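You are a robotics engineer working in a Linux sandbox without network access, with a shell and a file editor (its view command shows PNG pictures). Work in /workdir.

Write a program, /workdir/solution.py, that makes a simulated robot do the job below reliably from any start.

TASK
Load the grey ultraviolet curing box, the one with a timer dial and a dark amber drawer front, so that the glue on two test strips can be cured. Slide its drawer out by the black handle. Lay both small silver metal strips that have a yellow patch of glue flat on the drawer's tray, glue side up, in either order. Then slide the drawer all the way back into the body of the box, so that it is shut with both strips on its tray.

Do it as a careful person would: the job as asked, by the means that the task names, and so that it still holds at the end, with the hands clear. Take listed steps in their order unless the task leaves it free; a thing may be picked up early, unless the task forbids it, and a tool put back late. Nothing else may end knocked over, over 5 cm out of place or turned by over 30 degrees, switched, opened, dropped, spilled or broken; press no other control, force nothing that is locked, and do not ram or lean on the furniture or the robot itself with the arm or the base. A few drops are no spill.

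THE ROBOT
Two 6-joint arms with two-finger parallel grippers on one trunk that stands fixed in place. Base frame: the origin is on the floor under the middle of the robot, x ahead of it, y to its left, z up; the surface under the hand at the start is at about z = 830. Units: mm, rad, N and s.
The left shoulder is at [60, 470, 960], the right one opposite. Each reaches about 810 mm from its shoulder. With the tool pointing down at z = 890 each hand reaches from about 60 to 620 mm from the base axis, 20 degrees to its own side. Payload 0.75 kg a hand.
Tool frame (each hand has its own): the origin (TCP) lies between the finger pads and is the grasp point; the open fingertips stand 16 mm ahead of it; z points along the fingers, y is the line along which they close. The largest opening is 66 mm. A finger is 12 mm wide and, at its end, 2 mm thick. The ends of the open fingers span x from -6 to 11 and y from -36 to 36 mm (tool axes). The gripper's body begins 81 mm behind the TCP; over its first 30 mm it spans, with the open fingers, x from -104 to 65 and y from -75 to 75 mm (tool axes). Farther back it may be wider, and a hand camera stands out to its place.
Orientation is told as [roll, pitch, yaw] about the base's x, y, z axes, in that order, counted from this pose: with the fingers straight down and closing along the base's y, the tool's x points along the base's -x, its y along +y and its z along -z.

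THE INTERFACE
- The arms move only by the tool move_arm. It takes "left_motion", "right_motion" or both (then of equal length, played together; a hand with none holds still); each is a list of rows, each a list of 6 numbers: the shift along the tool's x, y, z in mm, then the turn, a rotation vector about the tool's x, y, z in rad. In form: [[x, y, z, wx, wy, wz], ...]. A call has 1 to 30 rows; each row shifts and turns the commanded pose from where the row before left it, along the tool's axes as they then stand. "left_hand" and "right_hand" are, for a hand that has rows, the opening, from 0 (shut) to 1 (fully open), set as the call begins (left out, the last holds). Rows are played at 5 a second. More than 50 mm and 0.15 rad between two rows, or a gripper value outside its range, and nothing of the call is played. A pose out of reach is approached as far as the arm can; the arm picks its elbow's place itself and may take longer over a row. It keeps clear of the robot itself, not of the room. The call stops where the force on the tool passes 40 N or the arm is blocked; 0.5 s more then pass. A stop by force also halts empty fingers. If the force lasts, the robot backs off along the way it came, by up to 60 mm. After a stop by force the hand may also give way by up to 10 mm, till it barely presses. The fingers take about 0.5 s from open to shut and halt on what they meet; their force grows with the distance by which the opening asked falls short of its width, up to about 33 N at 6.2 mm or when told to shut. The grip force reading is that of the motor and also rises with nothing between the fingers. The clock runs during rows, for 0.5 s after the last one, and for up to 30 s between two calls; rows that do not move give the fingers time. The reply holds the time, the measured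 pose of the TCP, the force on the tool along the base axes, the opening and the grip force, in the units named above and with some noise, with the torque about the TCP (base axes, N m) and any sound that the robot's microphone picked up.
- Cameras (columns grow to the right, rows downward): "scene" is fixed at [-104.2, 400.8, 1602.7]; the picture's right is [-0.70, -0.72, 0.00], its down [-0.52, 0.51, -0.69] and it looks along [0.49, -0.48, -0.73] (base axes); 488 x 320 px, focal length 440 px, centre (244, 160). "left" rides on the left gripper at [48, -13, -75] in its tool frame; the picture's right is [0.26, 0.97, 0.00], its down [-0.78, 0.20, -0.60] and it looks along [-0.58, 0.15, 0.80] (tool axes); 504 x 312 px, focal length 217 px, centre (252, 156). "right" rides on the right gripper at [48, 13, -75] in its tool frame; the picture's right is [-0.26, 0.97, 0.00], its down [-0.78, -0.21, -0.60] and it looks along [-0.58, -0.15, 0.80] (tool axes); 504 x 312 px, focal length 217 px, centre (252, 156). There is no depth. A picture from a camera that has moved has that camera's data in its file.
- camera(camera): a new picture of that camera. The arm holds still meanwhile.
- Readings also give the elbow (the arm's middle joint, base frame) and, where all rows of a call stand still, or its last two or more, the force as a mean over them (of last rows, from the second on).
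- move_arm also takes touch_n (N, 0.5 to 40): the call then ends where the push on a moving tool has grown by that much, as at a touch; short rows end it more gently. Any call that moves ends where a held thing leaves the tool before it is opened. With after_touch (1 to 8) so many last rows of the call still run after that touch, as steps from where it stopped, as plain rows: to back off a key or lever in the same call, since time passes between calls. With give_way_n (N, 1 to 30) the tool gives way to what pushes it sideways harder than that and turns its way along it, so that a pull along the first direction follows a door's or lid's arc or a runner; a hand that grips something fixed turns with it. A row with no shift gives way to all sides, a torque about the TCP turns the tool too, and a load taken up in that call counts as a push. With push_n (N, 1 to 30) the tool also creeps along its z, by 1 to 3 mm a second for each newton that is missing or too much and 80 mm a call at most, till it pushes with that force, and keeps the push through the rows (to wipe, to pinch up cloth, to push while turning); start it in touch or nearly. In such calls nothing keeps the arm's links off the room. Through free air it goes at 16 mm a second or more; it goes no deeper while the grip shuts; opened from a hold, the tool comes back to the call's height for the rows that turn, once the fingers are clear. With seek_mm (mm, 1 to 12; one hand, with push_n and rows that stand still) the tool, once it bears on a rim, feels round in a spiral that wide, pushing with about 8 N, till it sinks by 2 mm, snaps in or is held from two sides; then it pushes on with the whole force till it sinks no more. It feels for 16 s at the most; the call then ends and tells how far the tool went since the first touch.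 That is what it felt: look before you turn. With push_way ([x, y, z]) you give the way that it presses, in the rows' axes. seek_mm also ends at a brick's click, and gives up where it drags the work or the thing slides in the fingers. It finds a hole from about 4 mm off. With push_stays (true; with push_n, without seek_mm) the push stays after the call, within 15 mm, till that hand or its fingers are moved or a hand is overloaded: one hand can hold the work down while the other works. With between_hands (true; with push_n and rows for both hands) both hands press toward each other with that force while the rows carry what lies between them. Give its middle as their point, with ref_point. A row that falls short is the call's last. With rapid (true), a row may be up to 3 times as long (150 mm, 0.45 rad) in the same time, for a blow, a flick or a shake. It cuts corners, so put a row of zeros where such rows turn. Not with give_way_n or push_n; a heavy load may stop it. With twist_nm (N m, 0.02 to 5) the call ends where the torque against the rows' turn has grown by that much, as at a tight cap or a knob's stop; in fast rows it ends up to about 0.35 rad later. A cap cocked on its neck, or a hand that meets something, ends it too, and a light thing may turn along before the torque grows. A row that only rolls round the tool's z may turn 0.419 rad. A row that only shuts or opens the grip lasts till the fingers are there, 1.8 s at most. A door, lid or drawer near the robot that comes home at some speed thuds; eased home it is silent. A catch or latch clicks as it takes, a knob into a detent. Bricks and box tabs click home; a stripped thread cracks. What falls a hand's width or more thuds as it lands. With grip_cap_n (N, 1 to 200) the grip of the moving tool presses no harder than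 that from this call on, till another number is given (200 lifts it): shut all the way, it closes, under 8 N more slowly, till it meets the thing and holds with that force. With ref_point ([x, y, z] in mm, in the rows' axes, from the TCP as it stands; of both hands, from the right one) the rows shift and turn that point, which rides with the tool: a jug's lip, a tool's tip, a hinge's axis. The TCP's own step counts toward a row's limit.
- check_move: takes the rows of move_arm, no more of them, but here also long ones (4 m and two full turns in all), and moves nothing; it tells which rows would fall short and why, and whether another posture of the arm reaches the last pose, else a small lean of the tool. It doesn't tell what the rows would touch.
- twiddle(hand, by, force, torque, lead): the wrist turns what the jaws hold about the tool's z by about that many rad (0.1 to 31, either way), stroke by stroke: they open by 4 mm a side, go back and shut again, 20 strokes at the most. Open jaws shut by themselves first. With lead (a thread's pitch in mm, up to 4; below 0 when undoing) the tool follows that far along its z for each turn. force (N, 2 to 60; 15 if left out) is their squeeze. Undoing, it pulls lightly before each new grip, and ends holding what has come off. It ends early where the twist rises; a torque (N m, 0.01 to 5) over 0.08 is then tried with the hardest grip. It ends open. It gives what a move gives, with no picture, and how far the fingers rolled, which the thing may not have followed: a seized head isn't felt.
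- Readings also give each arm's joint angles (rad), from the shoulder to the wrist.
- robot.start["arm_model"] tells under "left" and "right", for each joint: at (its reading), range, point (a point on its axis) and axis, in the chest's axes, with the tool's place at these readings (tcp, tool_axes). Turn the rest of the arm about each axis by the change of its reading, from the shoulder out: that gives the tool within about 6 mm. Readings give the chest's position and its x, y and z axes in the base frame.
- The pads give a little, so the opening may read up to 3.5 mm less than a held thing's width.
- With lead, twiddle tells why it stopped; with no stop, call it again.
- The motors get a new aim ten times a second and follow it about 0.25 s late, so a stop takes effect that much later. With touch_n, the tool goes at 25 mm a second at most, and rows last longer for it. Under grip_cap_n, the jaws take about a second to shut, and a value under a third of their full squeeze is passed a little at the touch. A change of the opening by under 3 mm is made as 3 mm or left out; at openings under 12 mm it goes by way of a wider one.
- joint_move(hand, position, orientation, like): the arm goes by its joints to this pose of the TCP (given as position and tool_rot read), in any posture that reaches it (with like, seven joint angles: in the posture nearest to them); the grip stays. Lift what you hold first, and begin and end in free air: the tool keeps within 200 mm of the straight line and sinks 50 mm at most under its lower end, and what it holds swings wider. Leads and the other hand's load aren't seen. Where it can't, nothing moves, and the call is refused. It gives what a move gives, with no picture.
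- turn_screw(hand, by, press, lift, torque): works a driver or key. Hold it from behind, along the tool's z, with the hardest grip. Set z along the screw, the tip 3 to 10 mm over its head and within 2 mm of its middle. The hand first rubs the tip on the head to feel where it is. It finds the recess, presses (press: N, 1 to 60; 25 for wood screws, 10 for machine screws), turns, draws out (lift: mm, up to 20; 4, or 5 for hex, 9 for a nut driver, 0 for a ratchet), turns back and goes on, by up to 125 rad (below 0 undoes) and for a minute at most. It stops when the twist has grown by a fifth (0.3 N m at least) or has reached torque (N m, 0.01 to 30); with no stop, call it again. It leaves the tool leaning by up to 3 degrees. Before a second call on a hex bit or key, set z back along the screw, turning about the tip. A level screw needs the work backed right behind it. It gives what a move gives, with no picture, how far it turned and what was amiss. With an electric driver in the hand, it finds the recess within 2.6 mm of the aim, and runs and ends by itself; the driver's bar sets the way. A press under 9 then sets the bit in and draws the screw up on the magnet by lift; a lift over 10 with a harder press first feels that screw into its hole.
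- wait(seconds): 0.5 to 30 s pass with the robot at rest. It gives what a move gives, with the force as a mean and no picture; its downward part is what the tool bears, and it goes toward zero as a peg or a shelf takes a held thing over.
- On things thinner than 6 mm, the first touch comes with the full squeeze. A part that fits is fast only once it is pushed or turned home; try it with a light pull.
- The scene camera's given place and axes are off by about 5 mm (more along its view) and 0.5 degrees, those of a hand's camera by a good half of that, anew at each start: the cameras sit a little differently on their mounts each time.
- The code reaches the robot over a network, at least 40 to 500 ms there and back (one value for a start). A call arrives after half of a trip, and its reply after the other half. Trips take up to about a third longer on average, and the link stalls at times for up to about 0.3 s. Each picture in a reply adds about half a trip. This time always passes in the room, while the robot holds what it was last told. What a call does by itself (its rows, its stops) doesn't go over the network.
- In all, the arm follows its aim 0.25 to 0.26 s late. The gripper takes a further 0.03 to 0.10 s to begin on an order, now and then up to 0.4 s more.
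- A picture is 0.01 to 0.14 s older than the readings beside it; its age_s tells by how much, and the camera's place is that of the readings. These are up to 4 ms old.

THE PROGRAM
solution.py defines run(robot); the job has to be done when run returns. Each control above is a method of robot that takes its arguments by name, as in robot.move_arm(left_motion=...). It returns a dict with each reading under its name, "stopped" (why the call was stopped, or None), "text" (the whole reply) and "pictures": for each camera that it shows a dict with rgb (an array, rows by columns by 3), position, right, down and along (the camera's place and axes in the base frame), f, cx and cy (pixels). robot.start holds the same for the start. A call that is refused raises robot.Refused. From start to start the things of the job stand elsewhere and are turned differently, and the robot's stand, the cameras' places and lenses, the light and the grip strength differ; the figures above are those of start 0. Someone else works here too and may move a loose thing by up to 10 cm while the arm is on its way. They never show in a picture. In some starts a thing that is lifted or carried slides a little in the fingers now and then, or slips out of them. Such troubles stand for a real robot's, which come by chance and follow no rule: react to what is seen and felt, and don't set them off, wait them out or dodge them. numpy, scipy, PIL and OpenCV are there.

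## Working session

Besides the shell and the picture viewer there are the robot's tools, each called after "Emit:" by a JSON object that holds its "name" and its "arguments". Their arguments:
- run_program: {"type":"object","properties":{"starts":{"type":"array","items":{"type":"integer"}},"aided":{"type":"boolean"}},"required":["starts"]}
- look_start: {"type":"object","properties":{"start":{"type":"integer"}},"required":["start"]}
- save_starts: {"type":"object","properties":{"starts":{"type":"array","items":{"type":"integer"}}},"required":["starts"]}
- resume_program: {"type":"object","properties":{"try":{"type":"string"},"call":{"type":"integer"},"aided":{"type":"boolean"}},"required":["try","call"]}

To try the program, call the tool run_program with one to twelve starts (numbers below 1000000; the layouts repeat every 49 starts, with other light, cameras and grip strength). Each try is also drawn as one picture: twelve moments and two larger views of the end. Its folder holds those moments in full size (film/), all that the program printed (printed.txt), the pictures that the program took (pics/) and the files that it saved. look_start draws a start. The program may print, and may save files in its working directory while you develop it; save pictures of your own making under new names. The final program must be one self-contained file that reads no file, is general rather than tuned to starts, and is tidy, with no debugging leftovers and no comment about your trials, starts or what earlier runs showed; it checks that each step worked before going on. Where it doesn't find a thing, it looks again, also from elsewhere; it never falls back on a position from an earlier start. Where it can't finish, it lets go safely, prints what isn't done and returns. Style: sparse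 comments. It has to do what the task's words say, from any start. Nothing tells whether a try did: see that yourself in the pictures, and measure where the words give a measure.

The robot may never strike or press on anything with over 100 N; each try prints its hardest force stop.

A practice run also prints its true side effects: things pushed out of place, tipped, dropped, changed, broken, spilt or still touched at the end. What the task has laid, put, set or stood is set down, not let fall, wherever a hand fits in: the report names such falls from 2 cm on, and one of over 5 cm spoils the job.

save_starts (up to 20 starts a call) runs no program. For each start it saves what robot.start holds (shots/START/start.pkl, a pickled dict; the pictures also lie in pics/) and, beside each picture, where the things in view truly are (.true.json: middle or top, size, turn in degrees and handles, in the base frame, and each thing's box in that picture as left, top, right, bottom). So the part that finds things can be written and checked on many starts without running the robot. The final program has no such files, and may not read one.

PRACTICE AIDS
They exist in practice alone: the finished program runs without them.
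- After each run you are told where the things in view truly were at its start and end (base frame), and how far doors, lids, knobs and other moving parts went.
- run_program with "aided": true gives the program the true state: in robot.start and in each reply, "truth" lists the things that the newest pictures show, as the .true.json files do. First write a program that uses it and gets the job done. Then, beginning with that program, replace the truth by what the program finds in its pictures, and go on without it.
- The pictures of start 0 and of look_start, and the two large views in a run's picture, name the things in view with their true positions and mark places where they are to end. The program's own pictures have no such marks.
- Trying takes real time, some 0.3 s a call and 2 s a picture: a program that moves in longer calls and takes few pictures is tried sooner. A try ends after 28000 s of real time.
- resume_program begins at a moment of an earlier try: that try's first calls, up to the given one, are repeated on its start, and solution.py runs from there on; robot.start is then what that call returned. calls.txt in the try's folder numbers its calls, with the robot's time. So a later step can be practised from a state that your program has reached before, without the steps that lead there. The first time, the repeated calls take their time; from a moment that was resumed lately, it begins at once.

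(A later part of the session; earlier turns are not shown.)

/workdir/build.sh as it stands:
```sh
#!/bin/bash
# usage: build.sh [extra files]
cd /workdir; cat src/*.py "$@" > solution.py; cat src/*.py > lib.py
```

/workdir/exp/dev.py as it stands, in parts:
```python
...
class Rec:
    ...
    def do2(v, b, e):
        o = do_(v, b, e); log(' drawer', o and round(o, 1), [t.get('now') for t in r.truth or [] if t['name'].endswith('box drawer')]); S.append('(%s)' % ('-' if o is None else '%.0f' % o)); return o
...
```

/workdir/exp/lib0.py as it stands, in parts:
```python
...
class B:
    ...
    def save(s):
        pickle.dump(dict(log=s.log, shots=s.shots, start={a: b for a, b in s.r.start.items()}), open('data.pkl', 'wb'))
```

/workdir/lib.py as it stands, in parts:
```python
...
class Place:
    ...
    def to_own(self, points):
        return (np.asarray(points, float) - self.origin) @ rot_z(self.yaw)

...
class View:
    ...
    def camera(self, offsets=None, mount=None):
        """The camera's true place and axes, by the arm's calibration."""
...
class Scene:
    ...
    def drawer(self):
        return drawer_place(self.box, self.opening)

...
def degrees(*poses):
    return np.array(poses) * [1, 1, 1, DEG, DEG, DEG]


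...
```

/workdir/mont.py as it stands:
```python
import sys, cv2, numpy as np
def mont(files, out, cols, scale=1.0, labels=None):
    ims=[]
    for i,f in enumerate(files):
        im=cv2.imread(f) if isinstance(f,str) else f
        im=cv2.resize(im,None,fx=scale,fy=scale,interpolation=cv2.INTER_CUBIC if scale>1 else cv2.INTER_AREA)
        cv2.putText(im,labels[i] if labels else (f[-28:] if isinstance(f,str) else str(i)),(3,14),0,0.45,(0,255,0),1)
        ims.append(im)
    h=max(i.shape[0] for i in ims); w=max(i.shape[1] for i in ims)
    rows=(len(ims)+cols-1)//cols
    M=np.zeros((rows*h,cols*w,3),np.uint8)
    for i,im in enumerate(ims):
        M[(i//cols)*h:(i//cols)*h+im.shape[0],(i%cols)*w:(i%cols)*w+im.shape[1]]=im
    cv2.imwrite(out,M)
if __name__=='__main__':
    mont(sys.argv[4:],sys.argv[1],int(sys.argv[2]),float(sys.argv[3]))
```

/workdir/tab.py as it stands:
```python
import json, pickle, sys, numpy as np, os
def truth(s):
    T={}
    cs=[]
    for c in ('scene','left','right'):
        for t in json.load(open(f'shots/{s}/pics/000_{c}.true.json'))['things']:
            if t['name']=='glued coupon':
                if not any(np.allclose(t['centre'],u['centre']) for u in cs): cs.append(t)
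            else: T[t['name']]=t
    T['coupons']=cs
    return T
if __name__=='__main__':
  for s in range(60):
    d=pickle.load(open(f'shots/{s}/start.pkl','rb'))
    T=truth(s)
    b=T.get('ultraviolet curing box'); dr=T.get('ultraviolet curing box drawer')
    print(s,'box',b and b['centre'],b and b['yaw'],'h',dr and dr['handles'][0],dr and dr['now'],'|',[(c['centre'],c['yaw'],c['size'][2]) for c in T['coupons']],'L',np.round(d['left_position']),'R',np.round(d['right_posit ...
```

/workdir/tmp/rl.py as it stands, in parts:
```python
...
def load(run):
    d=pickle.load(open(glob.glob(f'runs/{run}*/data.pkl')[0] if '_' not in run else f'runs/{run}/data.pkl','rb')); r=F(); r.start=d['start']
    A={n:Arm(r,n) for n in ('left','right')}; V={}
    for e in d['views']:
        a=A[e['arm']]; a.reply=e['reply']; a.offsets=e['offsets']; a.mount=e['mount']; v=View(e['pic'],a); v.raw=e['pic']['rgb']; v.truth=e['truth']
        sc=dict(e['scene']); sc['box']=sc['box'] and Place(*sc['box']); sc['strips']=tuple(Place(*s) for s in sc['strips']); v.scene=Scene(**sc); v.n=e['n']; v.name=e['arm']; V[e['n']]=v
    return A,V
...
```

View /workdir/runs/021_start39/film.png

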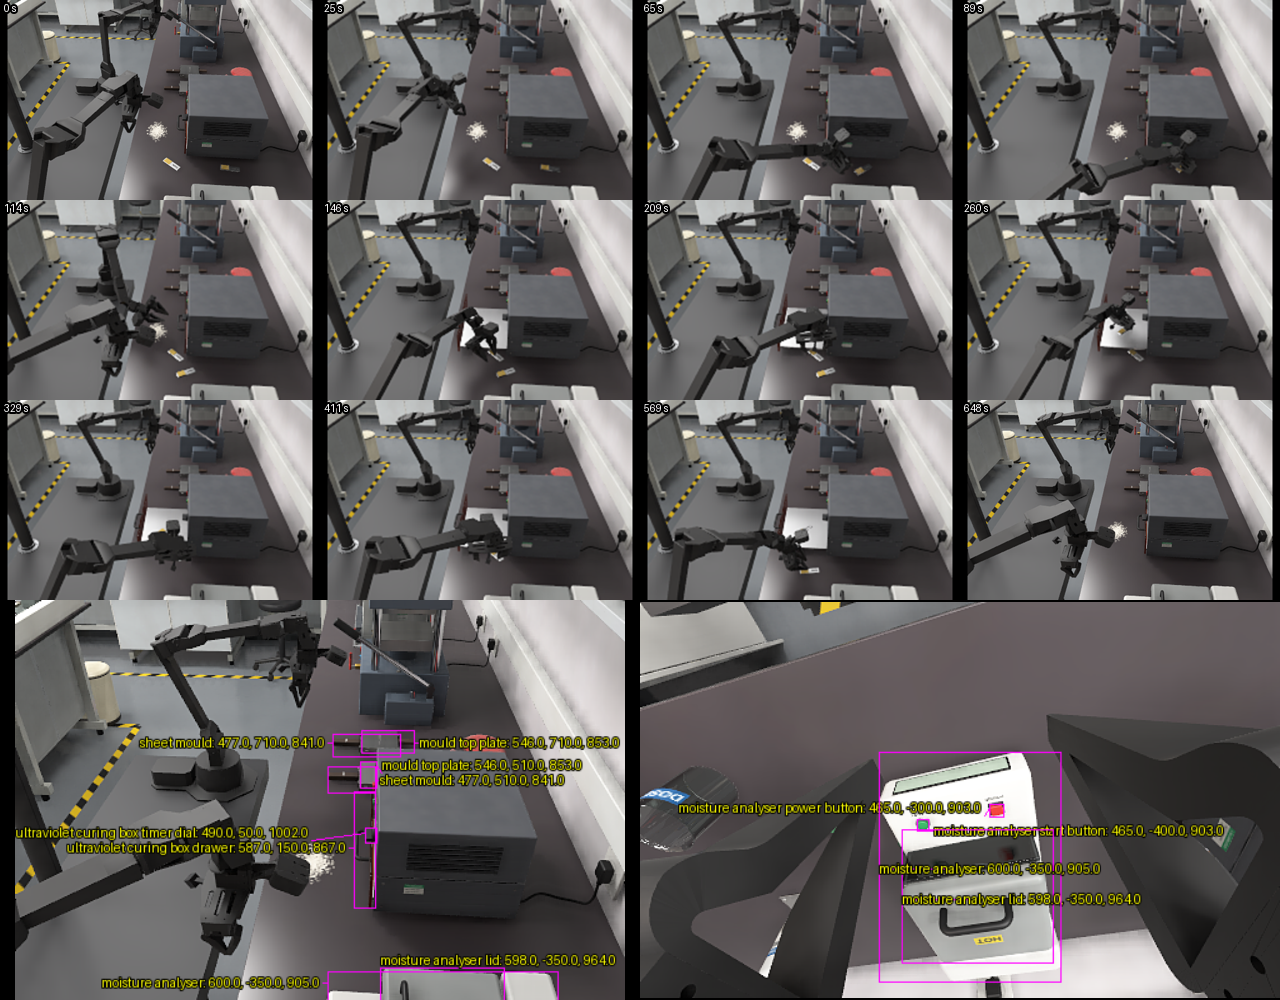

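```bash
cd /workdir && cat tmp/calls.py; python tmp/calls.py 021_start39 24-34; python tmp/calls.py 021_start39 43-51; python tmp/calls.py 021_start39 249-256; python tmp/rl.py 021_start39 20 35 39 53 246 258 273 275 68
```

```text
from rl import *
d=pickle.load(open(f'runs/{sys.argv[1]}/data.pkl','rb')); C=d['calls']
ns=[]
for a in sys.argv[2:]:
    lo,hi=(a.split('-')*2)[:2] if '-' not in a else a.split('-'); ns+=range(int(lo),int(hi)+1)
if not ns:
    for i,(n,k,o) in enumerate(C):
        if o.get('stopped'): ns+=range(i-1,i+3)
for i in ns:
    n,k,o=C[i-1]
    if n!='move_arm': print(i,n); continue
    h='left' if 'left_motion' in k else 'right'; rows=np.array(k[h+'_motion'])
    print(i,h[0],len(rows),'sum',np.r_[rows[:,:3].sum(0),np.degrees(rows[:,3:].sum(0))],'pos',np.array(o[h+'_position']),'F',o[h+'_contact_force'],'T',o[h+'_wrist_torque'],'q',np.degrees(o[h+'_joint angles'])[[0,1,3,4,5,6]],'w',o[h+'_width'],'STOP' if o['stopped'] else '')
24 r 5 sum [36.4  5.7 22.4 -0.3  2.3 -0.4] pos [685.1 -56.4 858.4] F [6.8, 4.6, 5.4] T [-0.32, 0.33, 0.0] q [33.7 65.  34.8 -1.5 28.6 -2.2] w 63.1 
25 r 3 sum [ 2.7  0.3  1.9 -0.   0.1 -0. ] pos [684.7 -56.4 853.8] F [8.7, 5.0, 5.1] T [-0.29, 0.32, -0.01] q [33.7 65.3 35.  -1.5 28.2 -2.3] w 63.1 
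26 r 3 sum [ 1.6  0.2  1.2 -0.  -0.  -0. ] pos [684.6 -56.3 853.2] F [2.0, 1.1, 4.5] T [-0.25, 0.35, -0.03] q [33.7 65.3 35.  -1.5 28.1 -2.3] w 63.1 
27 r 3 sum [ 1.6  0.2  1.2 -0.  -0.   0. ] pos [684.3 -56.2 851.4] F [-0.1, -0.8, 6.0] T [-0.18, 0.44, 0.06] q [33.7 65.4 35.3 -1.5 27.6 -2.3] w 63.1 
28 r 3 sum [ 1.6  0.2  1.2 -0.  -0.   0. ] pos [684.6 -55.9 851.3] F [6.8, 5.0, 6.9] T [-0.24, 0.44, 0.14] q [33.7 65.4 35.4 -1.5 27.3 -2.2] w 63.1 
29 r 4 sum [0. 0. 0. 0. 0. 0.] pos [681.9 -52.3 851.3] F [-25.1, -16.2, 5.2] T [0.23, -0.36, -0.06] q [34.  65.4 35.3 -1.2 27.5 -2.2] w 23.9 
30 r 7 sum [-54.5  -5.  -35.4   0.5  -3.2   0.1] pos [683.4 -53.9 872.4] F [-2.9, 0.4, -8.9] T [0.22, -0.38, 0.03] q [33.9 64.3 33.1 -1.7 31.3 -2. ] w 23.9 
31 r 12 sum [ 82.6  53.9 -87.8   5.8   1.9   6.7] pos [607.6 -64.1 875.8] F [2.4, 1.1, 0.6] T [0.02, 0.08, -0.04] q [ 38.8  45.4  70.2 -32.1  14.9  34.7] w 0.0 STOP
32 r 4 sum [0. 0. 0. 0. 0. 0.] pos [607.7 -64.3 875.8] F [3.2, 1.0, 0.5] T [0.05, 0.07, -0.05] q [ 38.8  45.4  70.3 -32.3  14.9  35. ] w 36.9 
33 r 7 sum [-15.1   3.8 -60.4  -0.6  -1.5  -0.2] pos [572.6 -81.1 909.8] F [14.9, 14.2, -6.7] T [-0.24, 0.21, -0.32] q [ 39.8  35.1  82.7 -40.2  13.2  43.2] w 36.9 
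34 r 4 sum [0. 0. 0. 0. 0. 0.] pos [571.4 -81.3 909.4] F [12.6, 11.6, -5.5] T [-0.26, 0.25, -0.25] q [ 39.8  35.1  82.7 -39.   13.4  41.9] w 46.0 
43 r 3 sum [ 1.5  0.1  1.3 -0.   0.  -0. ] pos [662.3 -49.1 850.7] F [-1.3, -1.8, 5.4] T [-0.3, 0.37, 0.1] q [ 33.8  63.   37.9   8.   32.4 -14.7] w 49.0 
44 r 3 sum [ 1.5  0.1  1.3 -0.   0.  -0. ] pos [662.5 -49.  850.7] F [-10.3, -8.4, 6.9] T [-0.3, 0.42, 0.05] q [ 33.8  63.1  37.9   8.   32.3 -14.7] w 49.0 
45 r 3 sum [ 1.5  0.1  1.3 -0.   0.  -0. ] pos [662.5 -48.9 850.6] F [-16.9, -11.3, 8.1] T [-0.28, 0.38, 0.07] q [ 33.8  63.1  37.8   8.   32.3 -14.7] w 49.0 
46 r 4 sum [0. 0. 0. 0. 0. 0.] pos [663.5 -48.4 850.4] F [-10.1, -8.0, 6.1] T [0.05, 0.28, 0.02] q [ 33.7  63.   38.2   8.4  31.3 -15.1] w 23.9 
47 r 7 sum [-50.4  -5.9 -38.5   0.8  -3.   -0.3] pos [662.6 -49.8 868.6] F [-1.4, -1.9, -8.7] T [0.27, -0.29, -0.03] q [ 33.8  61.7  37.    7.4  34.6 -14.5] w 23.9 
48 r 6 sum [ 33.1  30.8 -29.    2.9   0.2   3.5] pos [612.1 -55.3 869.7] F [22.3, 16.5, -6.1] T [-0.17, 0.36, -0.08] q [37.4 48.4 63.2 -4.9 20.7  2. ] w 23.9 
49 r 19 sum [ 150.8   65.7 -153.2   12.6    2.5   14.7] pos [468.6 -85.  871.1] F [1.8, 2.9, 1.2] T [-0.08, 0.05, -0.18] q [ 49.7  28.  101.6 -73.2  19.1  88. ] w 0.0 STOP
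50 r 4 sum [0. 0. 0. 0. 0. 0.] pos [468.7 -85.  871.2] F [0.8, 0.5, 0.2] T [0.05, 0.07, -0.01] q [ 49.7  28.  101.6 -73.4  19.1  88.3] w 36.9 
51 r 7 sum [ -8.6   1.1 -58.1  -0.1  -1.1   0.2] pos [435.7 -98.6 906.7] F [10.2, 10.5, -6.4] T [0.18, 0.05, 0.36] q [ 52.1  19.2 108.4 -69.   21.4  84.9] w 36.9 
249 r 3 sum [ 1.6  0.1  1.2 -0.   0.  -0. ] pos [460.3  -3.3 852.8] F [1.3, 4.9, 4.6] T [-0.19, 0.05, -0.37] q [ 61.7  45.4  75.1 -64.5  46.5  96.8] w 65.7 
250 r 3 sum [ 1.6  0.   1.2 -0.   0.  -0. ] pos [460.3  -3.5 851.6] F [1.4, 4.0, 4.6] T [-0.12, 0.02, -0.36] q [ 61.7  45.4  75.3 -64.8  46.4  97.3] w 65.7 
251 r 3 sum [ 1.6  0.   1.2 -0.   0.  -0. ] pos [460.3  -3.4 851.5] F [0.0, 0.2, 7.2] T [-0.09, 0.02, -0.29] q [ 61.7  45.4  75.3 -65.1  46.4  97.5] w 65.7 
252 r 4 sum [0. 0. 0. 0. 0. 0.] pos [459.1  -1.2 851.5] F [0.4, 3.8, 6.6] T [-0.21, -0.02, -0.37] q [ 61.8  45.5  75.3 -65.2  46.1  97.4] w 23.9 
253 r 6 sum [-42.2   3.7 -27.7  -1.   -1.8   2.4] pos [459.5  -2.6 868.5] F [-0.8, -1.1, -8.5] T [0.02, -0.11, 0.05] q [ 61.8  44.   74.2 -62.1  47.9  94. ] w 23.9 
254 r 8 sum [ 23.5 -70.   -9.8  -9.4   1.5  -8.9] pos [453.  -72.5 866.3] F [0.4, 0.3, 1.3] T [0.12, 0.17, 0.12] q [ 54.8  30.  101.  -80.7  28.  104. ] w 0.0 STOP
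255 r 4 sum [0. 0. 0. 0. 0. 0.] pos [453.  -72.5 866.4] F [1.0, 0.2, 0.2] T [0.11, 0.18, 0.05] q [ 54.8  30.  101.  -80.8  28.  104.2] w 36.9 
256 r 7 sum [ -8.6   1.5 -57.7   0.   -0.8   0.7] pos [416.3 -82.5 899.2] F [10.3, 13.0, -5.4] T [0.21, 0.24, 0.26] q [ 58.5  22.  107.2 -76.3  31.4 101.6] w 36.9 
```

View /workdir/tmp/m.png

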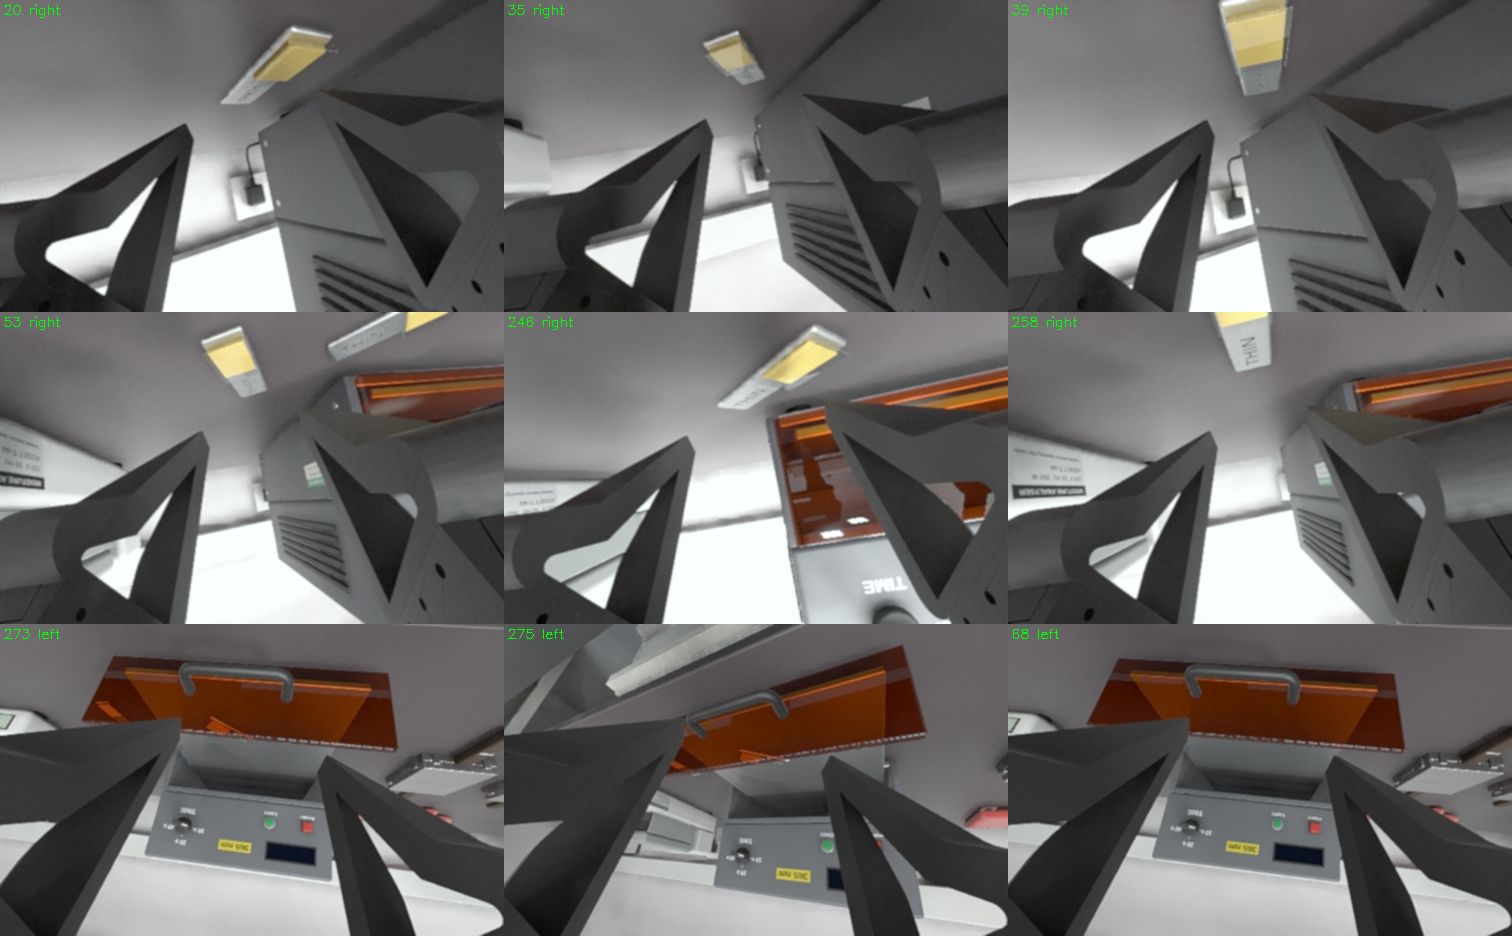

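```bash
cd /workdir && cat > solution.py <<'EOF'
import pickle, numpy as np
from PIL import Image
def run(robot):
    C = pickle.load(open('/workdir/runs/021_start39/data.pkl', 'rb'))['calls']
    ims = []
    def pic():
        ims.append(robot.camera(camera='right')['pictures']['right']['rgb'])
    pic()
    rows = C[46][1]['right_motion'] + C[47][1]['right_motion'] + C[48][1]['right_motion']
    for i in range(0, len(rows), 4):
        o = robot.move_arm(right_motion=rows[i:i + 4])
        print(i, o['right_position'], o['right_width'], o['right_grasp_force'], o['stopped'])
        pic()
        if o['stopped']: break
    while len(ims) % 3: ims.append(ims[-1] * 0)
    Image.fromarray(np.vstack([np.hstack(ims[i:i + 3]) for i in range(0, len(ims), 3)])).save('m.png')
EOF
head -3 runs/021_start39/calls.txt; sed -n 44,50p runs/021_start39/calls.txt | cut -c1-150
```

```text
1 2.8 s move_arm
2 7.4 s move_arm
3 7.7 s camera
44 83.4 s move_arm
45 84.8 s move_arm
46 86.8 s move_arm
47 89.0 s move_arm
48 91.0 s move_arm
49 94.5 s move_arm
50 96.3 s move_arm
```

Emit:
{"name": "resume_program", "arguments": {"try": "021_start39", "call": 46}}

```text
start 39: the program ran to its end; ended at 100 s after 13 calls; force stops 1, the hardest at 40 N; side effects: none; picture: runs/022_start39/film.png
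truly, at the start (base frame, mm): ultraviolet curing box drawer middle [587.0, 150.0, 867.0], slid to 0.0 (shut 0.0, open 200.0); glued coupon middle [439.0, -54.0, 834.0], turned 142.0 degrees; glued coupon middle [679.0, -61.0, 835.0], turned 175.0 degrees; ultraviolet curing box timer dial middle [490.0, 50.0, 1002.0], turned to 0.0 degrees (shut 0.0, open 160.0); hot press pump lever middle [513.0, 895.0, 1073.0], turned to -0.0 degrees (shut 0.0, open 28.0); sheet mould middle [477.0, 710.0, 841.0], turned -90.0 degrees; mould top plate middle [546.0, 710.0, 853.0], turned -90.0 degrees; sheet mould middle [477.0, 510.0, 841.0], turned -90.0 degrees; mould top plate middle [546.0, 510.0, 853.0], turned -90.0 degrees; ultraviolet curing box middle [650.0, 150.0, 945.0], turned -90.0 degrees; moisture analyser lid middle [598.0, -350.0, 964.0], turned to -0.0 degrees (shut 0.0, open 85.0); sixth compounding bench drawer middle [432.0, 95.0, 659.0], slid to 0.0 (shut 0.0, open 360.0)
truly, at the end (base frame, mm): ultraviolet curing box drawer middle [587.0, 150.0, 867.0], slid to 0.0 (shut 0.0, open 200.0); glued coupon middle [439.0, -54.0, 834.0], turned 142.0 degrees; glued coupon middle [502.0, -97.0, 835.0], turned -154.0 degrees; ultraviolet curing box timer dial middle [490.0, 50.0, 1002.0], turned to 0.0 degrees (shut 0.0, open 160.0); moisture analyser lid middle [598.0, -350.0, 964.0], turned to -0.0 degrees (shut 0.0, open 85.0); moisture analyser middle [600.0, -350.0, 905.0], turned -90.0 degrees; ultraviolet curing box middle [650.0, 150.0, 945.0], turned -90.0 degrees; sheet mould middle [477.0, 510.0, 841.0], turned -90.0 degrees; mould top plate middle [546.0, 510.0, 853.0], turned -90.0 degrees; sheet mould middle [477.0, 710.0, 841.0], turned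 -90.0 degrees; mould top plate middle [546.0, 710.0, 853.0], turned -90.0 degrees
truly, parts that move: ultraviolet curing box drawer slides from 0 (shut) to 200 (open) mm: 0 at the start, 0 to 0 on the way, 0 at the end; ultraviolet curing box timer dial turns from 0 (shut) to 160 (open) degrees: 0 at the start, 0 to 0 on the way, 0 at the end; hot press pump lever turns from 0 (shut) to 28 (open) degrees: -0 at the start, -0 to -0 on the way, -0 at the end; moisture analyser lid turns from 0 (shut) to 85 (open) degrees: -0 at the start, -0 to -0 on the way, -0 at the end; sixth compounding bench drawer slides from 0 (shut) to 360 (open) mm: 0 at the start, 0 to 0 on the way, 0 at the end
0 [662.7, -50.0, 864.1] 23.9 21.1 None
4 [650.0, -50.6, 868.9] 23.9 21.3 None
8 [612.3, -55.7, 870.8] 23.9 20.9 None
12 [573.3, -62.6, 872.5] 23.9 20.7 None
16 [520.9, -72.9, 870.9] 23.9 20.6 None
20 [469.7, -85.3, 870.6] 0.0 16.5 stopped in row 4 (right hand): the held thing left the tool; the commanded pose is now the measured one
```

```bash
cd /workdir && ./build.sh exp/dev.py && ls runs/022_start39
```

```text
calls.txt
film
film.png
m.png
pics
printed.txt
solution.py
```

View /workdir/runs/022_start39/m.png

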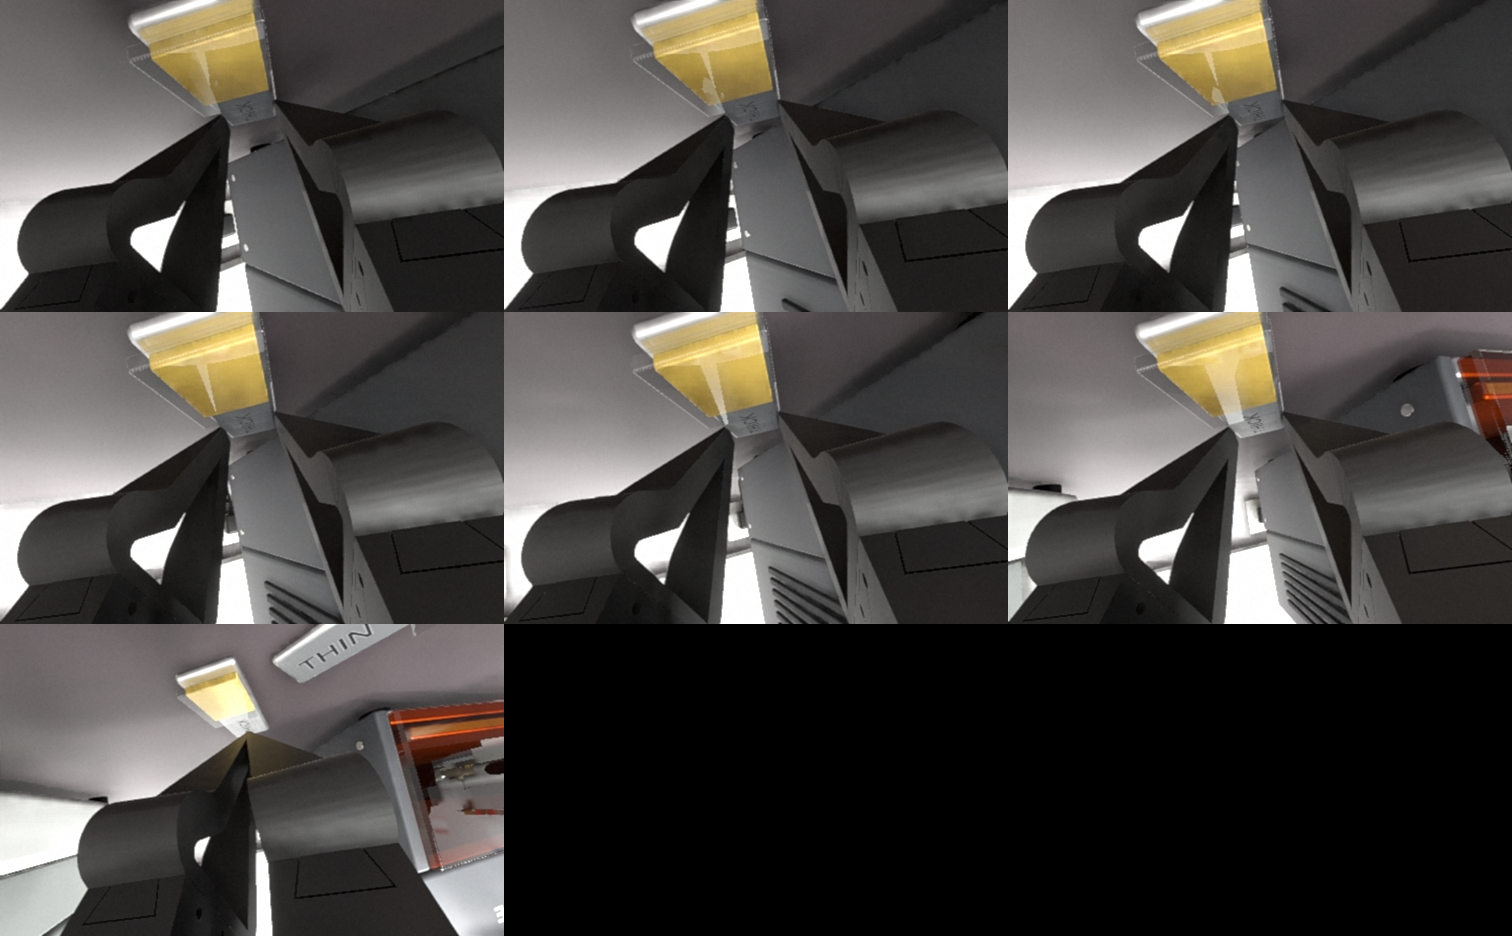

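```bash
cd /workdir && cat src/30_box.py && cat tmp/rl.py
```

```text
def upright(x, y0, y1, z0, z1):
    return [(x, y0, z0), (x, y1, z0), (x, y1, z1), (x, y0, z1)]


def disc(x, y, z, radius):
    return [(x, y + 1.08 * radius * np.cos(a), z + 1.08 * radius * np.sin(a)) for a in np.arange(8) * np.pi / 4]


START_BUTTON = (34.5, 50.0, 978.0)
POWER_BUTTON = (35.0, 115.0, 978.0)
LABEL = (39.0, -5.0, 1025.0)
PANEL = Edges.join([Edges.polygon(upright(37, 50.5, 129.4, 1012.6, 1037.6), "dark", (10, 4)),
                    Edges.polygon(upright(39, -33.5, 23.5, 1016, 1034), "yellow", (8, 3)),
                    Edges.polygon(upright(35, 106, 124, 969, 987), "red", (2,)),
                    Edges.polygon(disc(*START_BUTTON, 7.6), "green", (1,)),
                    Edges.polygon(disc(35, -100, 1002, 15), "dark", (1,))])
AMBER = Edges.polygon(upright(29.5, -152.8, 152.8, 846.5, 935.3), "red", (24, 9))

# Spreads: an arm's joint offsets, their change between postures, and its camera's mount.
OFFSET_SPREAD = np.array([0.4, 0.6, 0.6, 2.5, 2.5, 2.5]) * DEG
PLAY_SPREAD = np.array([0.15, 0.15, 0.15, 0.5, 0.5, 0.5]) * DEG
MOUNT_SPREAD = np.array([0.7, 0.7, 1.5, 0.3 * DEG, 0.3 * DEG, 0.3 * DEG])
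PIXEL_SPREAD = 0.8


def front(opening):
    return Edges.join([AMBER.placed(Place(-opening, 0, 0, 0)), PANEL])


def lock_on(view, edges, eye, radii=(12, 8, 5, 3, 2)):
    """Moves a camera till the edges fit: the edges' match, how many fit, and that camera."""
    def moved(x):
        return eye[0] + x[:3], rot_vec(x[3:]) @ eye[1]

    x = np.zeros(6)
    for radius in radii:
        match = view.match(edges, moved(x), radius)
        prior = radius / 4 / np.array([10, 10, 10, 0.06, 0.06, 0.06])
        x = robust_fit(lambda v: np.r_[view.misfit(edges.points, match, moved(v)), v * prior], x, radius / 4)
    found, hits, normals = match
    good = np.abs(view.misfit(edges.points, match, moved(x))) < 1
    found[found] = good
    return (found, hits[good], normals[good]), int(good.sum()), moved(x)


def convincing(view, edges, count, eye):
    visible = (~view.covered(view.project(edges.points, eye))).sum()
    return count >= max(45, 0.7 * visible)


def find_box(view, model):
    """The box's place from its green button and its label or red button, or None."""
    eye = view.camera()
    marks = {colour: [b.mean(0) for b in view.blobs(colour, level)[:8]]
             for colour, level in (("green", 0.12), ("yellow", 0.15), ("red", 0.3))}
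    guesses = []
    for green in marks["green"]:
        for colour, point in (("yellow", LABEL), ("red", POWER_BUTTON)):
            for other in marks[colour]:
                def residuals(x):
                    points = Place(x[0], x[1], 0, x[2]).to_base([START_BUTTON, point])
                    miss = view.project(points, (eye[0], rot_vec(x[3:]) @ eye[1])) - [green, other]
                    return np.r_[miss.ravel() / 1.5, x[2] / 0.2, x[3:] / 0.05]

                ahead = eye[0] + 350 * (eye[1] @ np.r_[(green - view.centre) / view.focal, 1])
                fit = least_squares(residuals, np.r_[ahead[:2], 0, 0, 0, 0], x_scale="jac", max_nfev=30)
                if fit.cost < 12:
                    guesses.append((fit.cost, fit.x))
    for _, x in sorted(guesses, key=lambda g: g[0])[:6]:
        box = Place(x[0], x[1], 0, x[2])
        edges = model.placed(box)
        match, count, locked = lock_on(view, edges, (eye[0], rot_vec(x[3:]) @ eye[1]), (20, 14, 9, 5, 3, 2))
        if count >= len(edges.points) / 2 and convincing(view, edges, count, locked):
            view.panel = model.points, match
            return box
    return None


def sight_box(view, box, model):
    """Matches the box's front in a picture, for the calibration; True if it is there."""
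    edges = model.placed(box)
    at, axes = view.camera()
    for tilt in np.vstack([np.zeros(3), np.eye(3), -np.eye(3)]) * 0.06:
        match, count, locked = lock_on(view, edges, (at, rot_vec(tilt) @ axes))
        if convincing(view, edges, count, locked):
            view.panel = model.points, match
            return True
    return False


def calibrate(box, arms, views):
    """Fits the box's place and the errors of these arms to all sightings of the box."""
    views = [v for v in views if v.panel]

    def unpack(x):
        errors, plays = np.split(x[3:], [12 * len(arms)])
        return Place(x[0], x[1], 0, x[2]), errors.reshape(-1, 2, 6), plays.reshape(-1, 6)

    def residuals(x):
        place, errors, plays = unpack(x)
        parts = [(plays / PLAY_SPREAD).ravel()]
        for arm, (offsets, mount) in zip(arms, errors):
            parts += [offsets / OFFSET_SPREAD, (mount - np.r_[arm.outline_shift, 0, 0, 0]) / MOUNT_SPREAD]
        for view, play in zip(views, plays):
            offsets, mount = errors[arms.index(view.arm)] if arms else (view.arm.offsets, view.arm.mount)
            points, match = view.panel
            parts.append(view.misfit(place.to_base(points), match, view.camera(offsets + play, mount)) / PIXEL_SPREAD)
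        return np.concatenate(parts)

    start = np.concatenate([[box.x, box.y, box.yaw]] + [np.r_[a.offsets, a.mount] for a in arms]
                           + [v.play for v in views])
    box, errors, plays = unpack(least_squares(residuals, start, x_scale="jac", max_nfev=10).x)
    for arm, (offsets, mount) in zip(arms, errors):
        arm.offsets, arm.mount = offsets, mount
    for view, play in zip(views, plays):
        view.play = play
    return box


def drawer_place(box, opening):
    return Place(*box.to_base([-opening, 0, 0]), box.yaw)


def drawer_opening(view, box, expected):
    """How far the drawer stands out, from its amber front; None unless that and the panel are where they belong."""
    at, axes = view.camera()

    def eye(x):
        return at + x[1:4], rot_vec(x[4:]) @ axes

    def edges(x):
        return front(x[0]).placed(box)

    x = np.zeros(7)
    x[0] = max(np.arange(max(expected - 90, -9), min(expected + 90, TRAVEL + 12), 3),
               key=lambda d: view.contrast(AMBER.placed(drawer_place(box, d)), (at, axes), 4, 0.25))
    for radius in (8, 5, 3, 2):
        match = view.match(edges(x), eye(x), radius)
        prior = radius / 2 * np.r_[0, np.full(3, 0.5), np.full(3, 1 / (0.4 * DEG))]
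        x = robust_fit(lambda v: np.r_[view.misfit(edges(v).points, match, eye(v)), v * prior], x, radius / 4)
    good = match[0].copy()
    good[good] = np.abs(view.misfit(edges(x).points, match, eye(x))) < 1.5
    amber, panel = np.split(good, [len(AMBER.points)])
    visible = ~view.covered(view.project(box.to_base(PANEL.points), eye(x)))
    in_place = np.linalg.norm(x[1:4]) < 10 and panel.sum() >= max(15, 0.6 * visible.sum())
    return x[0] if in_place and amber.sum() >= 12 else None
import sys,pickle,time,glob; sys.path.insert(0,'.')
from lib import *
from mont import mont
import tab
np.set_printoptions(precision=1,suppress=True,linewidth=190)
class F: pass
def load(run):
    d=pickle.load(open(glob.glob(f'runs/{run}*/data.pkl')[0] if '_' not in run else f'runs/{run}/data.pkl','rb')); r=F(); r.start=d['start']
    A={n:Arm(r,n) for n in ('left','right')}; V={}
    for e in d['views']:
        a=A[e['arm']]; a.reply=e['reply']; a.offsets=e['offsets']; a.mount=e['mount']; v=View(e['pic'],a); v.raw=e['pic']['rgb']; v.truth=e['truth']
        sc=dict(e['scene']); sc['box']=sc['box'] and Place(*sc['box']); sc['strips']=tuple(Place(*s) for s in sc['strips']); v.scene=Scene(**sc); v.n=e['n']; v.name=e['arm']; V[e['n']]=v
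    return A,V
def show(v,pts=(),eye=None,raw=False):
    im=(v.raw[...,::-1] if raw else np.clip(255*(v.rgb[...,::-1]/255.)**.7,0,255)).astype(np.uint8).copy()
    for P,c in pts:
        for u in v.project(np.asarray(P,float),eye):
            if np.abs(u).max()<2000: cv2.circle(im,tuple(np.round(u).astype(int).tolist()),1,c,-1)
    return im
if __name__=='__main__':
    A,V=load(sys.argv[1]); ns=[int(a) for a in sys.argv[2:]] or list(V)
    mont([show(V[n]) for n in ns],'tmp/m.png',2 if len(ns)<5 else 3 if len(ns)<10 else 4,1 if len(ns)<10 else .7,[f'{n} {V[n].name}' for n in ns])
```

```bash
cd /workdir && cat src/20_view.py
```

```text
class View:
    """A picture, its colour maps and where its camera stood."""

    FINGER = np.array([(-4, -3, 17), (12, -3, 17), (-4, 5, 17), (12, 5, 17), (-27, -2, -60),
                       (33, 3, -48), (33, 42, -48), (-27, 42, -64), (33, 42, -64), (33, 3, -64)], float)

    def __init__(self, picture, arm=None):
        self.arm = arm
        self.focal = picture["f"]
        self.centre = np.array([picture["cx"], picture["cy"]]) - 0.5
        self.read_at = np.array(picture["position"], float)
        self.read_axes = np.array([picture[k] for k in ("right", "down", "along")]).T
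        self.joints = arm.joints if arm else None
        self.width = arm.width if arm else None
        self.play = np.zeros(6)
        self.panel = None

        rgb = cv2.GaussianBlur(picture["rgb"].astype(np.float32), (0, 0), 0.7)
        lit = rgb[(rgb.min(2) > 30) & (rgb.max(2) < 245)]
        if len(lit) > 1000:
            rgb /= np.median(lit / lit.mean(1, keepdims=True), axis=0)
        self.rgb = rgb
        red, green, blue = np.moveaxis(rgb, -1, 0)
        total = red + green + blue + 40
        self.maps = {"dark": -0.3 * np.log(total),
                     "light": 0.3 * np.log(total),
                     "yellow": 1.5 * (np.minimum(red, green) - blue) / total,
                     "glue": 1.5 * (np.minimum(red, green) - blue) / total * (green > 0.72 * red) * (green > 60),
                     "red": 1.5 * (red - green) / total,
                     "green": 2 * (green - np.maximum(red, blue)) / total}
        self.hidden = self.finger_mask()

    def finger_mask(self):
        mask = np.zeros(self.rgb.shape[:2], np.uint8)
        for side in (-1, 1) if self.arm else ():
            points = (self.FINGER + [0, self.width / 2, 0]) * [1, side, 1]
            eye = self.arm.camera_at + self.arm.outline_shift, self.arm.camera_axes
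            cv2.fillConvexPoly(mask, cv2.convexHull(self.project(points, eye).astype(np.int32)), 1)
        return mask

    def camera(self, offsets=None, mount=None):
        """The camera's true place and axes, by the arm's calibration."""
        if not self.arm:
            return self.read_at, self.read_axes
        offsets = self.arm.offsets + self.play if offsets is None else offsets
        mount = self.arm.mount if mount is None else mount
        tcps, frames = self.arm.forward([self.joints, self.joints + offsets])
        at = (self.read_at - tcps[0]) @ frames[0] + mount[:3]
        return tcps[1] + frames[1] @ at, frames[1] @ rot_vec(mount[3:]) @ frames[0].T @ self.read_axes

    def project(self, points, eye=None):
        at, axes = eye or self.camera()
        seen = (points - at) @ axes
        return seen[..., :2] / np.maximum(seen[..., 2:], 3) * self.focal + self.centre

    def ray_to(self, point):
        ray = point - self.camera()[0]
        return ray / np.linalg.norm(ray)

    def on_level(self, pixels, z, eye=None):
        """Where pixels' rays meet a level plane; NaN if they don't."""
        at, axes = eye or self.camera()
        flat = (np.asarray(pixels, float) - self.centre) / self.focal
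        rays = flat @ axes[:, :2].T + axes[:, 2]
        reach = (z - at[2]) / np.where(np.abs(rays[..., 2:]) > 1e-6, rays[..., 2:], 1e-6)
        return at + rays * np.where(reach > 0, reach, np.nan)

    @staticmethod
    def sample(image, pixels, outside=None):
        where = [pixels[..., 1], pixels[..., 0]]
        if outside is None:
            return map_coordinates(image, where, order=1, mode="nearest")
        return map_coordinates(image, where, order=0, cval=outside)

    def covered(self, pixels):
        return self.sample(self.hidden, pixels, outside=1) > 0

    def blobs(self, colour, level, least=5):
        """The pixels of each patch of a colour, largest first."""
        mask = (self.maps[colour] > level).astype(np.uint8)
        count, labels, stats, _ = cv2.connectedComponentsWithStats(mask)
        order = sorted(range(1, count), key=lambda i: -stats[i, cv2.CC_STAT_AREA])
        return [np.argwhere(labels == i)[:, ::-1] for i in order[:25] if stats[i, cv2.CC_STAT_AREA] >= least]

    def contrast(self, edges, eye, step, cap, masked=True):
        """How much stronger the edges' colours are a step inside them than a step outside."""
        inner, outer = (self.project(edges.points + k * edges.inward, eye) for k in (step, -step))
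        seen = ~(self.covered(inner) | self.covered(outer)) if masked else True
        total = 0.0
        for colour in set(edges.colours):
            own = seen & (edges.colours == colour)
            rise = self.sample(self.maps[colour], inner[own]) - self.sample(self.maps[colour], outer[own])
            total += rise.clip(-cap, cap).sum()
        return total

    def match(self, edges, eye, radius, masked=True, least=0.04):
        """Finds each model edge along its normal: which were found, where, and the normals."""
        pixels = self.project(edges.points, eye)
        along = self.project(edges.points + edges.along, eye) - pixels
        along /= np.linalg.norm(along, axis=1, keepdims=True) + 1e-9
        normals = along[:, ::-1] * [-1, 1]
        inward = self.project(edges.points + edges.inward, eye) - pixels
        normals *= np.sign((normals * inward).sum(1, keepdims=True))
        steps = np.arange(-radius - 1, radius + 1.01, 0.5)
        lines = pixels[:, None] + normals[:, None] * steps[:, None]
        profile = np.zeros(lines.shape[:2])
        for colour in set(edges.colours):
            own = edges.colours == colour
            for side in (-1, 0, 1):
                profile[own] += self.sample(self.maps[colour], lines[own] + side * along[own, None]) / 3
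        rise = profile[:, 4:] - profile[:, :-4]
        if masked:
            covered = self.covered(lines)
            rise[covered[:, 4:] | covered[:, :-4] | self.covered(pixels)[:, None]] = 0
        steps = steps[2:-2]
        best = np.clip(np.argmax(rise * (1 - 0.4 * (steps / radius) ** 2), 1), 1, len(steps) - 2)
        before, peak, after = (rise[np.arange(len(best)), best + k] for k in (-1, 0, 1))
        fine = np.clip(0.5 * (before - after) / np.minimum(before - 2 * peak + after, -1e-6), -1, 1)
        found = peak > least
        hits = pixels + normals * (steps[best] + 0.5 * fine)[:, None]
        return found, hits[found], normals[found]

    def misfit(self, points, match, eye):
        found, hits, normals = match
        return ((self.project(points[found], eye) - hits) * normals).sum(1)


@dataclass
class Edges:
    """Points on a model's edges, each with its direction, its coloured side and that colour."""
    points: np.ndarray
    along: np.ndarray
    inward: np.ndarray
    colours: np.ndarray

    @classmethod
    def line(cls, a, b, inside, colour, count):
        a, b = np.array(a, float), np.array(b, float)
        points = a + np.outer((np.arange(count) + 1) / (count + 1), b - a)
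        along = (b - a) / np.linalg.norm(b - a)
        inward = inside - a - ((inside - a) @ along) * along
        return cls(points, np.tile(along, (count, 1)),
                   np.tile(inward / np.linalg.norm(inward), (count, 1)), np.full(count, colour, object))

    @classmethod
    def join(cls, parts):
        return cls(*(np.concatenate([getattr(p, k) for p in parts])
                     for k in ("points", "along", "inward", "colours")))

    @classmethod
    def polygon(cls, corners, colour, counts):
        corners = np.array(corners, float)
        return cls.join([cls.line(a, b, corners.mean(0), colour, n) for a, b, n in
                         zip(corners, np.roll(corners, -1, 0), itertools.cycle(counts))])

    def placed(self, place):
        axes = rot_z(place.yaw)
        return Edges(place.to_base(self.points), self.along @ axes.T, self.inward @ axes.T, self.colours)


def robust_fit(residuals, start, scale):
    return least_squares(residuals, start, loss="cauchy", f_scale=scale, x_scale="jac", max_nfev=12).x


def finger_edges(arm, width):
    """The fingers' edges as the hand's camera sees them when they point down, in tool axes."""
    near = np.sign(arm.camera_at[1])
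    end = [(8.3, -0.2, 16.3), (-1.2, 0.0, 16.1)]
    parts = []
    for side, first, last in ((near, (17.7, 2.1, -23.2), (-26.0, 6.7, -55.9)),
                              (-near, (16.5, 4.0, -25.5), (-23.3, 6.2, -42.8))):
        corners = (np.array([first, *end, last]) + [0, width / 2, 0]) * [1, side, 1]
        inside = np.array([3.0, side * (width / 2 + 2), -15.0])
        parts += [Edges.line(a, b, inside, "dark", n) for a, b, n in zip(corners, corners[1:], (10, 4, 14))]
    return Edges.join(parts)


def fit_mount(view):
    """How far a hand's camera sits off its place, from where the open fingers appear."""
    arm = view.arm
    edges = finger_edges(arm, view.width)

    def eye(shift):
        return arm.camera_at + shift, arm.camera_axes

    def refined(shift):
        for radius in (4, 3, 2):
            match = view.match(edges, eye(shift), radius, masked=False, least=0.025)
            shift = robust_fit(lambda s: np.r_[view.misfit(edges.points, match, eye(s)), s / 10], shift, radius / 4)
        return (np.abs(view.misfit(edges.points, match, eye(shift))) < 0.8).sum(), shift

    grid = np.array(list(itertools.product(np.arange(-6, 6.1, 1.5), np.arange(-6, 6.1, 1.5), range(-12, 13, 3))))
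    best = sorted(grid @ arm.camera_axes.T, key=lambda s: view.contrast(edges, eye(s), 1.5, 0.06, masked=False))[-8:]
    count, shift = max(map(refined, best), key=lambda fit: fit[0])
    return shift if count >= 36 else np.zeros(3)
```

```bash
cd /workdir && cat > tmp/d5.py <<'EOF'
from rl import *
import lib,inspect as I
src=I.getsource(lib.drawer_opening).replace("    return x[0] if in_place","    return x,panel.sum(),visible.sum(),amber.sum(),in_place,eye(x)\n    return x[0] if in_place").replace("def drawer_opening","def do2")
exec(src,lib.__dict__)
for run in sys.argv[1:]:
    try: A,V=load(run)
    except Exception as e: print(run,e); continue
    for n,v in V.items():
        if v.name=='left' and v.scene.surveyed and abs(v.scene.drawer.to_own(v.camera()[0])[0]+120)<60:
            v.arm.reply=v.arm.reply
            x,p,vis,a,ok,eye=lib.do2(v,v.scene.box,v.scene.opening)
            print(run,n,'%.1f'%x[0],x[1:4],np.degrees(x[4:]),'panel',p,vis,'amber',a,ok)
EOF
OMP_NUM_THREADS=1 python tmp/d5.py 021_start39 021_start6 021_start43 018_start44 018_start39 018_start43 016_start48
```

```text
021_start39 57 0.5 [-4. -2. -2.] [ 0.9  0.7 -0. ] panel 41 41 amber 48 True
021_start39 68 199.0 [ 0.   3.4 -3.6] [ 0.6 -0.9  0.2] panel 73 74 amber 52 True
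021_start39 230 198.8 [-0.   3.  -3.4] [ 0.7 -0.8  0.2] panel 71 73 amber 46 True
021_start39 239 0.9 [-4.  -2.1 -1.9] [ 1.   0.9 -0.1] panel 41 41 amber 45 True
021_start39 264 0.9 [-4.  -2.  -1.7] [1.  0.8 0. ] panel 41 41 amber 47 True
021_start39 273 179.7 [ 5.9  3.1 31.6] [0.9 4.5 0.2] panel 73 74 amber 40 False
021_start39 275 170.2 [17.8 -2.9 26.1] [ 1.2  5.3 -0.1] panel 29 30 amber 46 False
021_start39 277 110.0 [ 0.3 -0.   0.6] [-0.3 -0.2  0. ] panel 72 74 amber 0 True
021_start39 307 198.9 [ 0.1  3.  -3.2] [ 0.6 -0.8  0.3] panel 67 69 amber 48 True
021_start39 316 1.1 [-4.1 -2.2 -1.4] [ 1.   1.  -0.1] panel 41 41 amber 39 True
021_start6 46 0.5 [-0.1  0.5 -0.9] [ 0.2 -0.  -0. ] panel 42 42 amber 42 True
021_start6 55 198.7 [ 1.5 -0.4 -1.1] [ 0.  -0.2  0. ] panel 65 67 amber 47 True
021_start6 150 198.6 [ 1.5 -0.3 -1.2] [-0.  -0.2 -0. ] panel 62 63 amber 47 True
021_start6 161 0.5 [-0.1  0.5 -0.9] [ 0.2 -0.  -0. ] panel 41 41 amber 42 True
021_start43 43 1.1 [-2.5 -2.7 -1.4] [ 0.5  0.6 -0. ] panel 41 41 amber 47 True
021_start43 55 198.9 [ 0.1  0.  -1.6] [ 0.4 -0.2  0.1] panel 72 74 amber 44 True
021_start43 105 198.9 [-0.1  0.2 -2.2] [ 0.4 -0.3  0.1] panel 71 73 amber 46 True
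021_start43 114 0.5 [-2.  -2.7 -0.9] [ 0.5  0.7 -0. ] panel 42 42 amber 39 True
018_start44 50 0.7 [-0.5 -1.1 -1.1] [0.5 0.4 0.5] panel 41 41 amber 43 True
018_start44 59 198.5 [ 1.2 -0.2 -3.4] [ 0.4 -0.5  0.5] panel 72 74 amber 47 True
018_start44 119 199.2 [ 0.5 -0.2 -3.7] [ 0.3 -0.6  0.5] panel 67 69 amber 47 True
018_start44 128 0.8 [-0.6 -0.8 -1.2] [0.5 0.4 0.5] panel 41 41 amber 45 True
018_start39 84 0.9 [-4.2 -2.2 -2.1] [0.9 0.7 0. ] panel 41 41 amber 45 True
018_start39 95 198.8 [ 0.2  3.3 -3.2] [ 0.6 -0.8  0.2] panel 73 74 amber 52 True
018_start39 145 198.7 [ 0.2  2.9 -3. ] [ 0.7 -0.8  0.3] panel 67 69 amber 50 True
018_start39 155 0.7 [-3.7 -2.1 -1.9] [ 0.9  0.8 -0.1] panel 41 41 amber 43 True
018_start43 33 0.9 [-2.6 -2.6 -1.8] [0.6 0.5 0.1] panel 41 41 amber 45 True
018_start43 44 198.5 [ 0.1  0.2 -2.6] [ 0.4 -0.4  0.2] panel 72 74 amber 49 True
018_start43 96 198.8 [-0.2  0.  -2.6] [ 0.4 -0.4  0.2] panel 72 74 amber 45 True
018_start43 106 0.6 [-2.5 -2.6 -2.1] [0.6 0.5 0.1] panel 42 42 amber 44 True
016_start48 42 198.4 [ 0.1 -0.6 -0.7] [ 0.4 -0.6  0.5] panel 65 67 amber 46 True
016_start48 98 2.1 [-0.3 -4.2  1.5] [0.5 1.4 0.2] panel 40 40 amber 39 True
```

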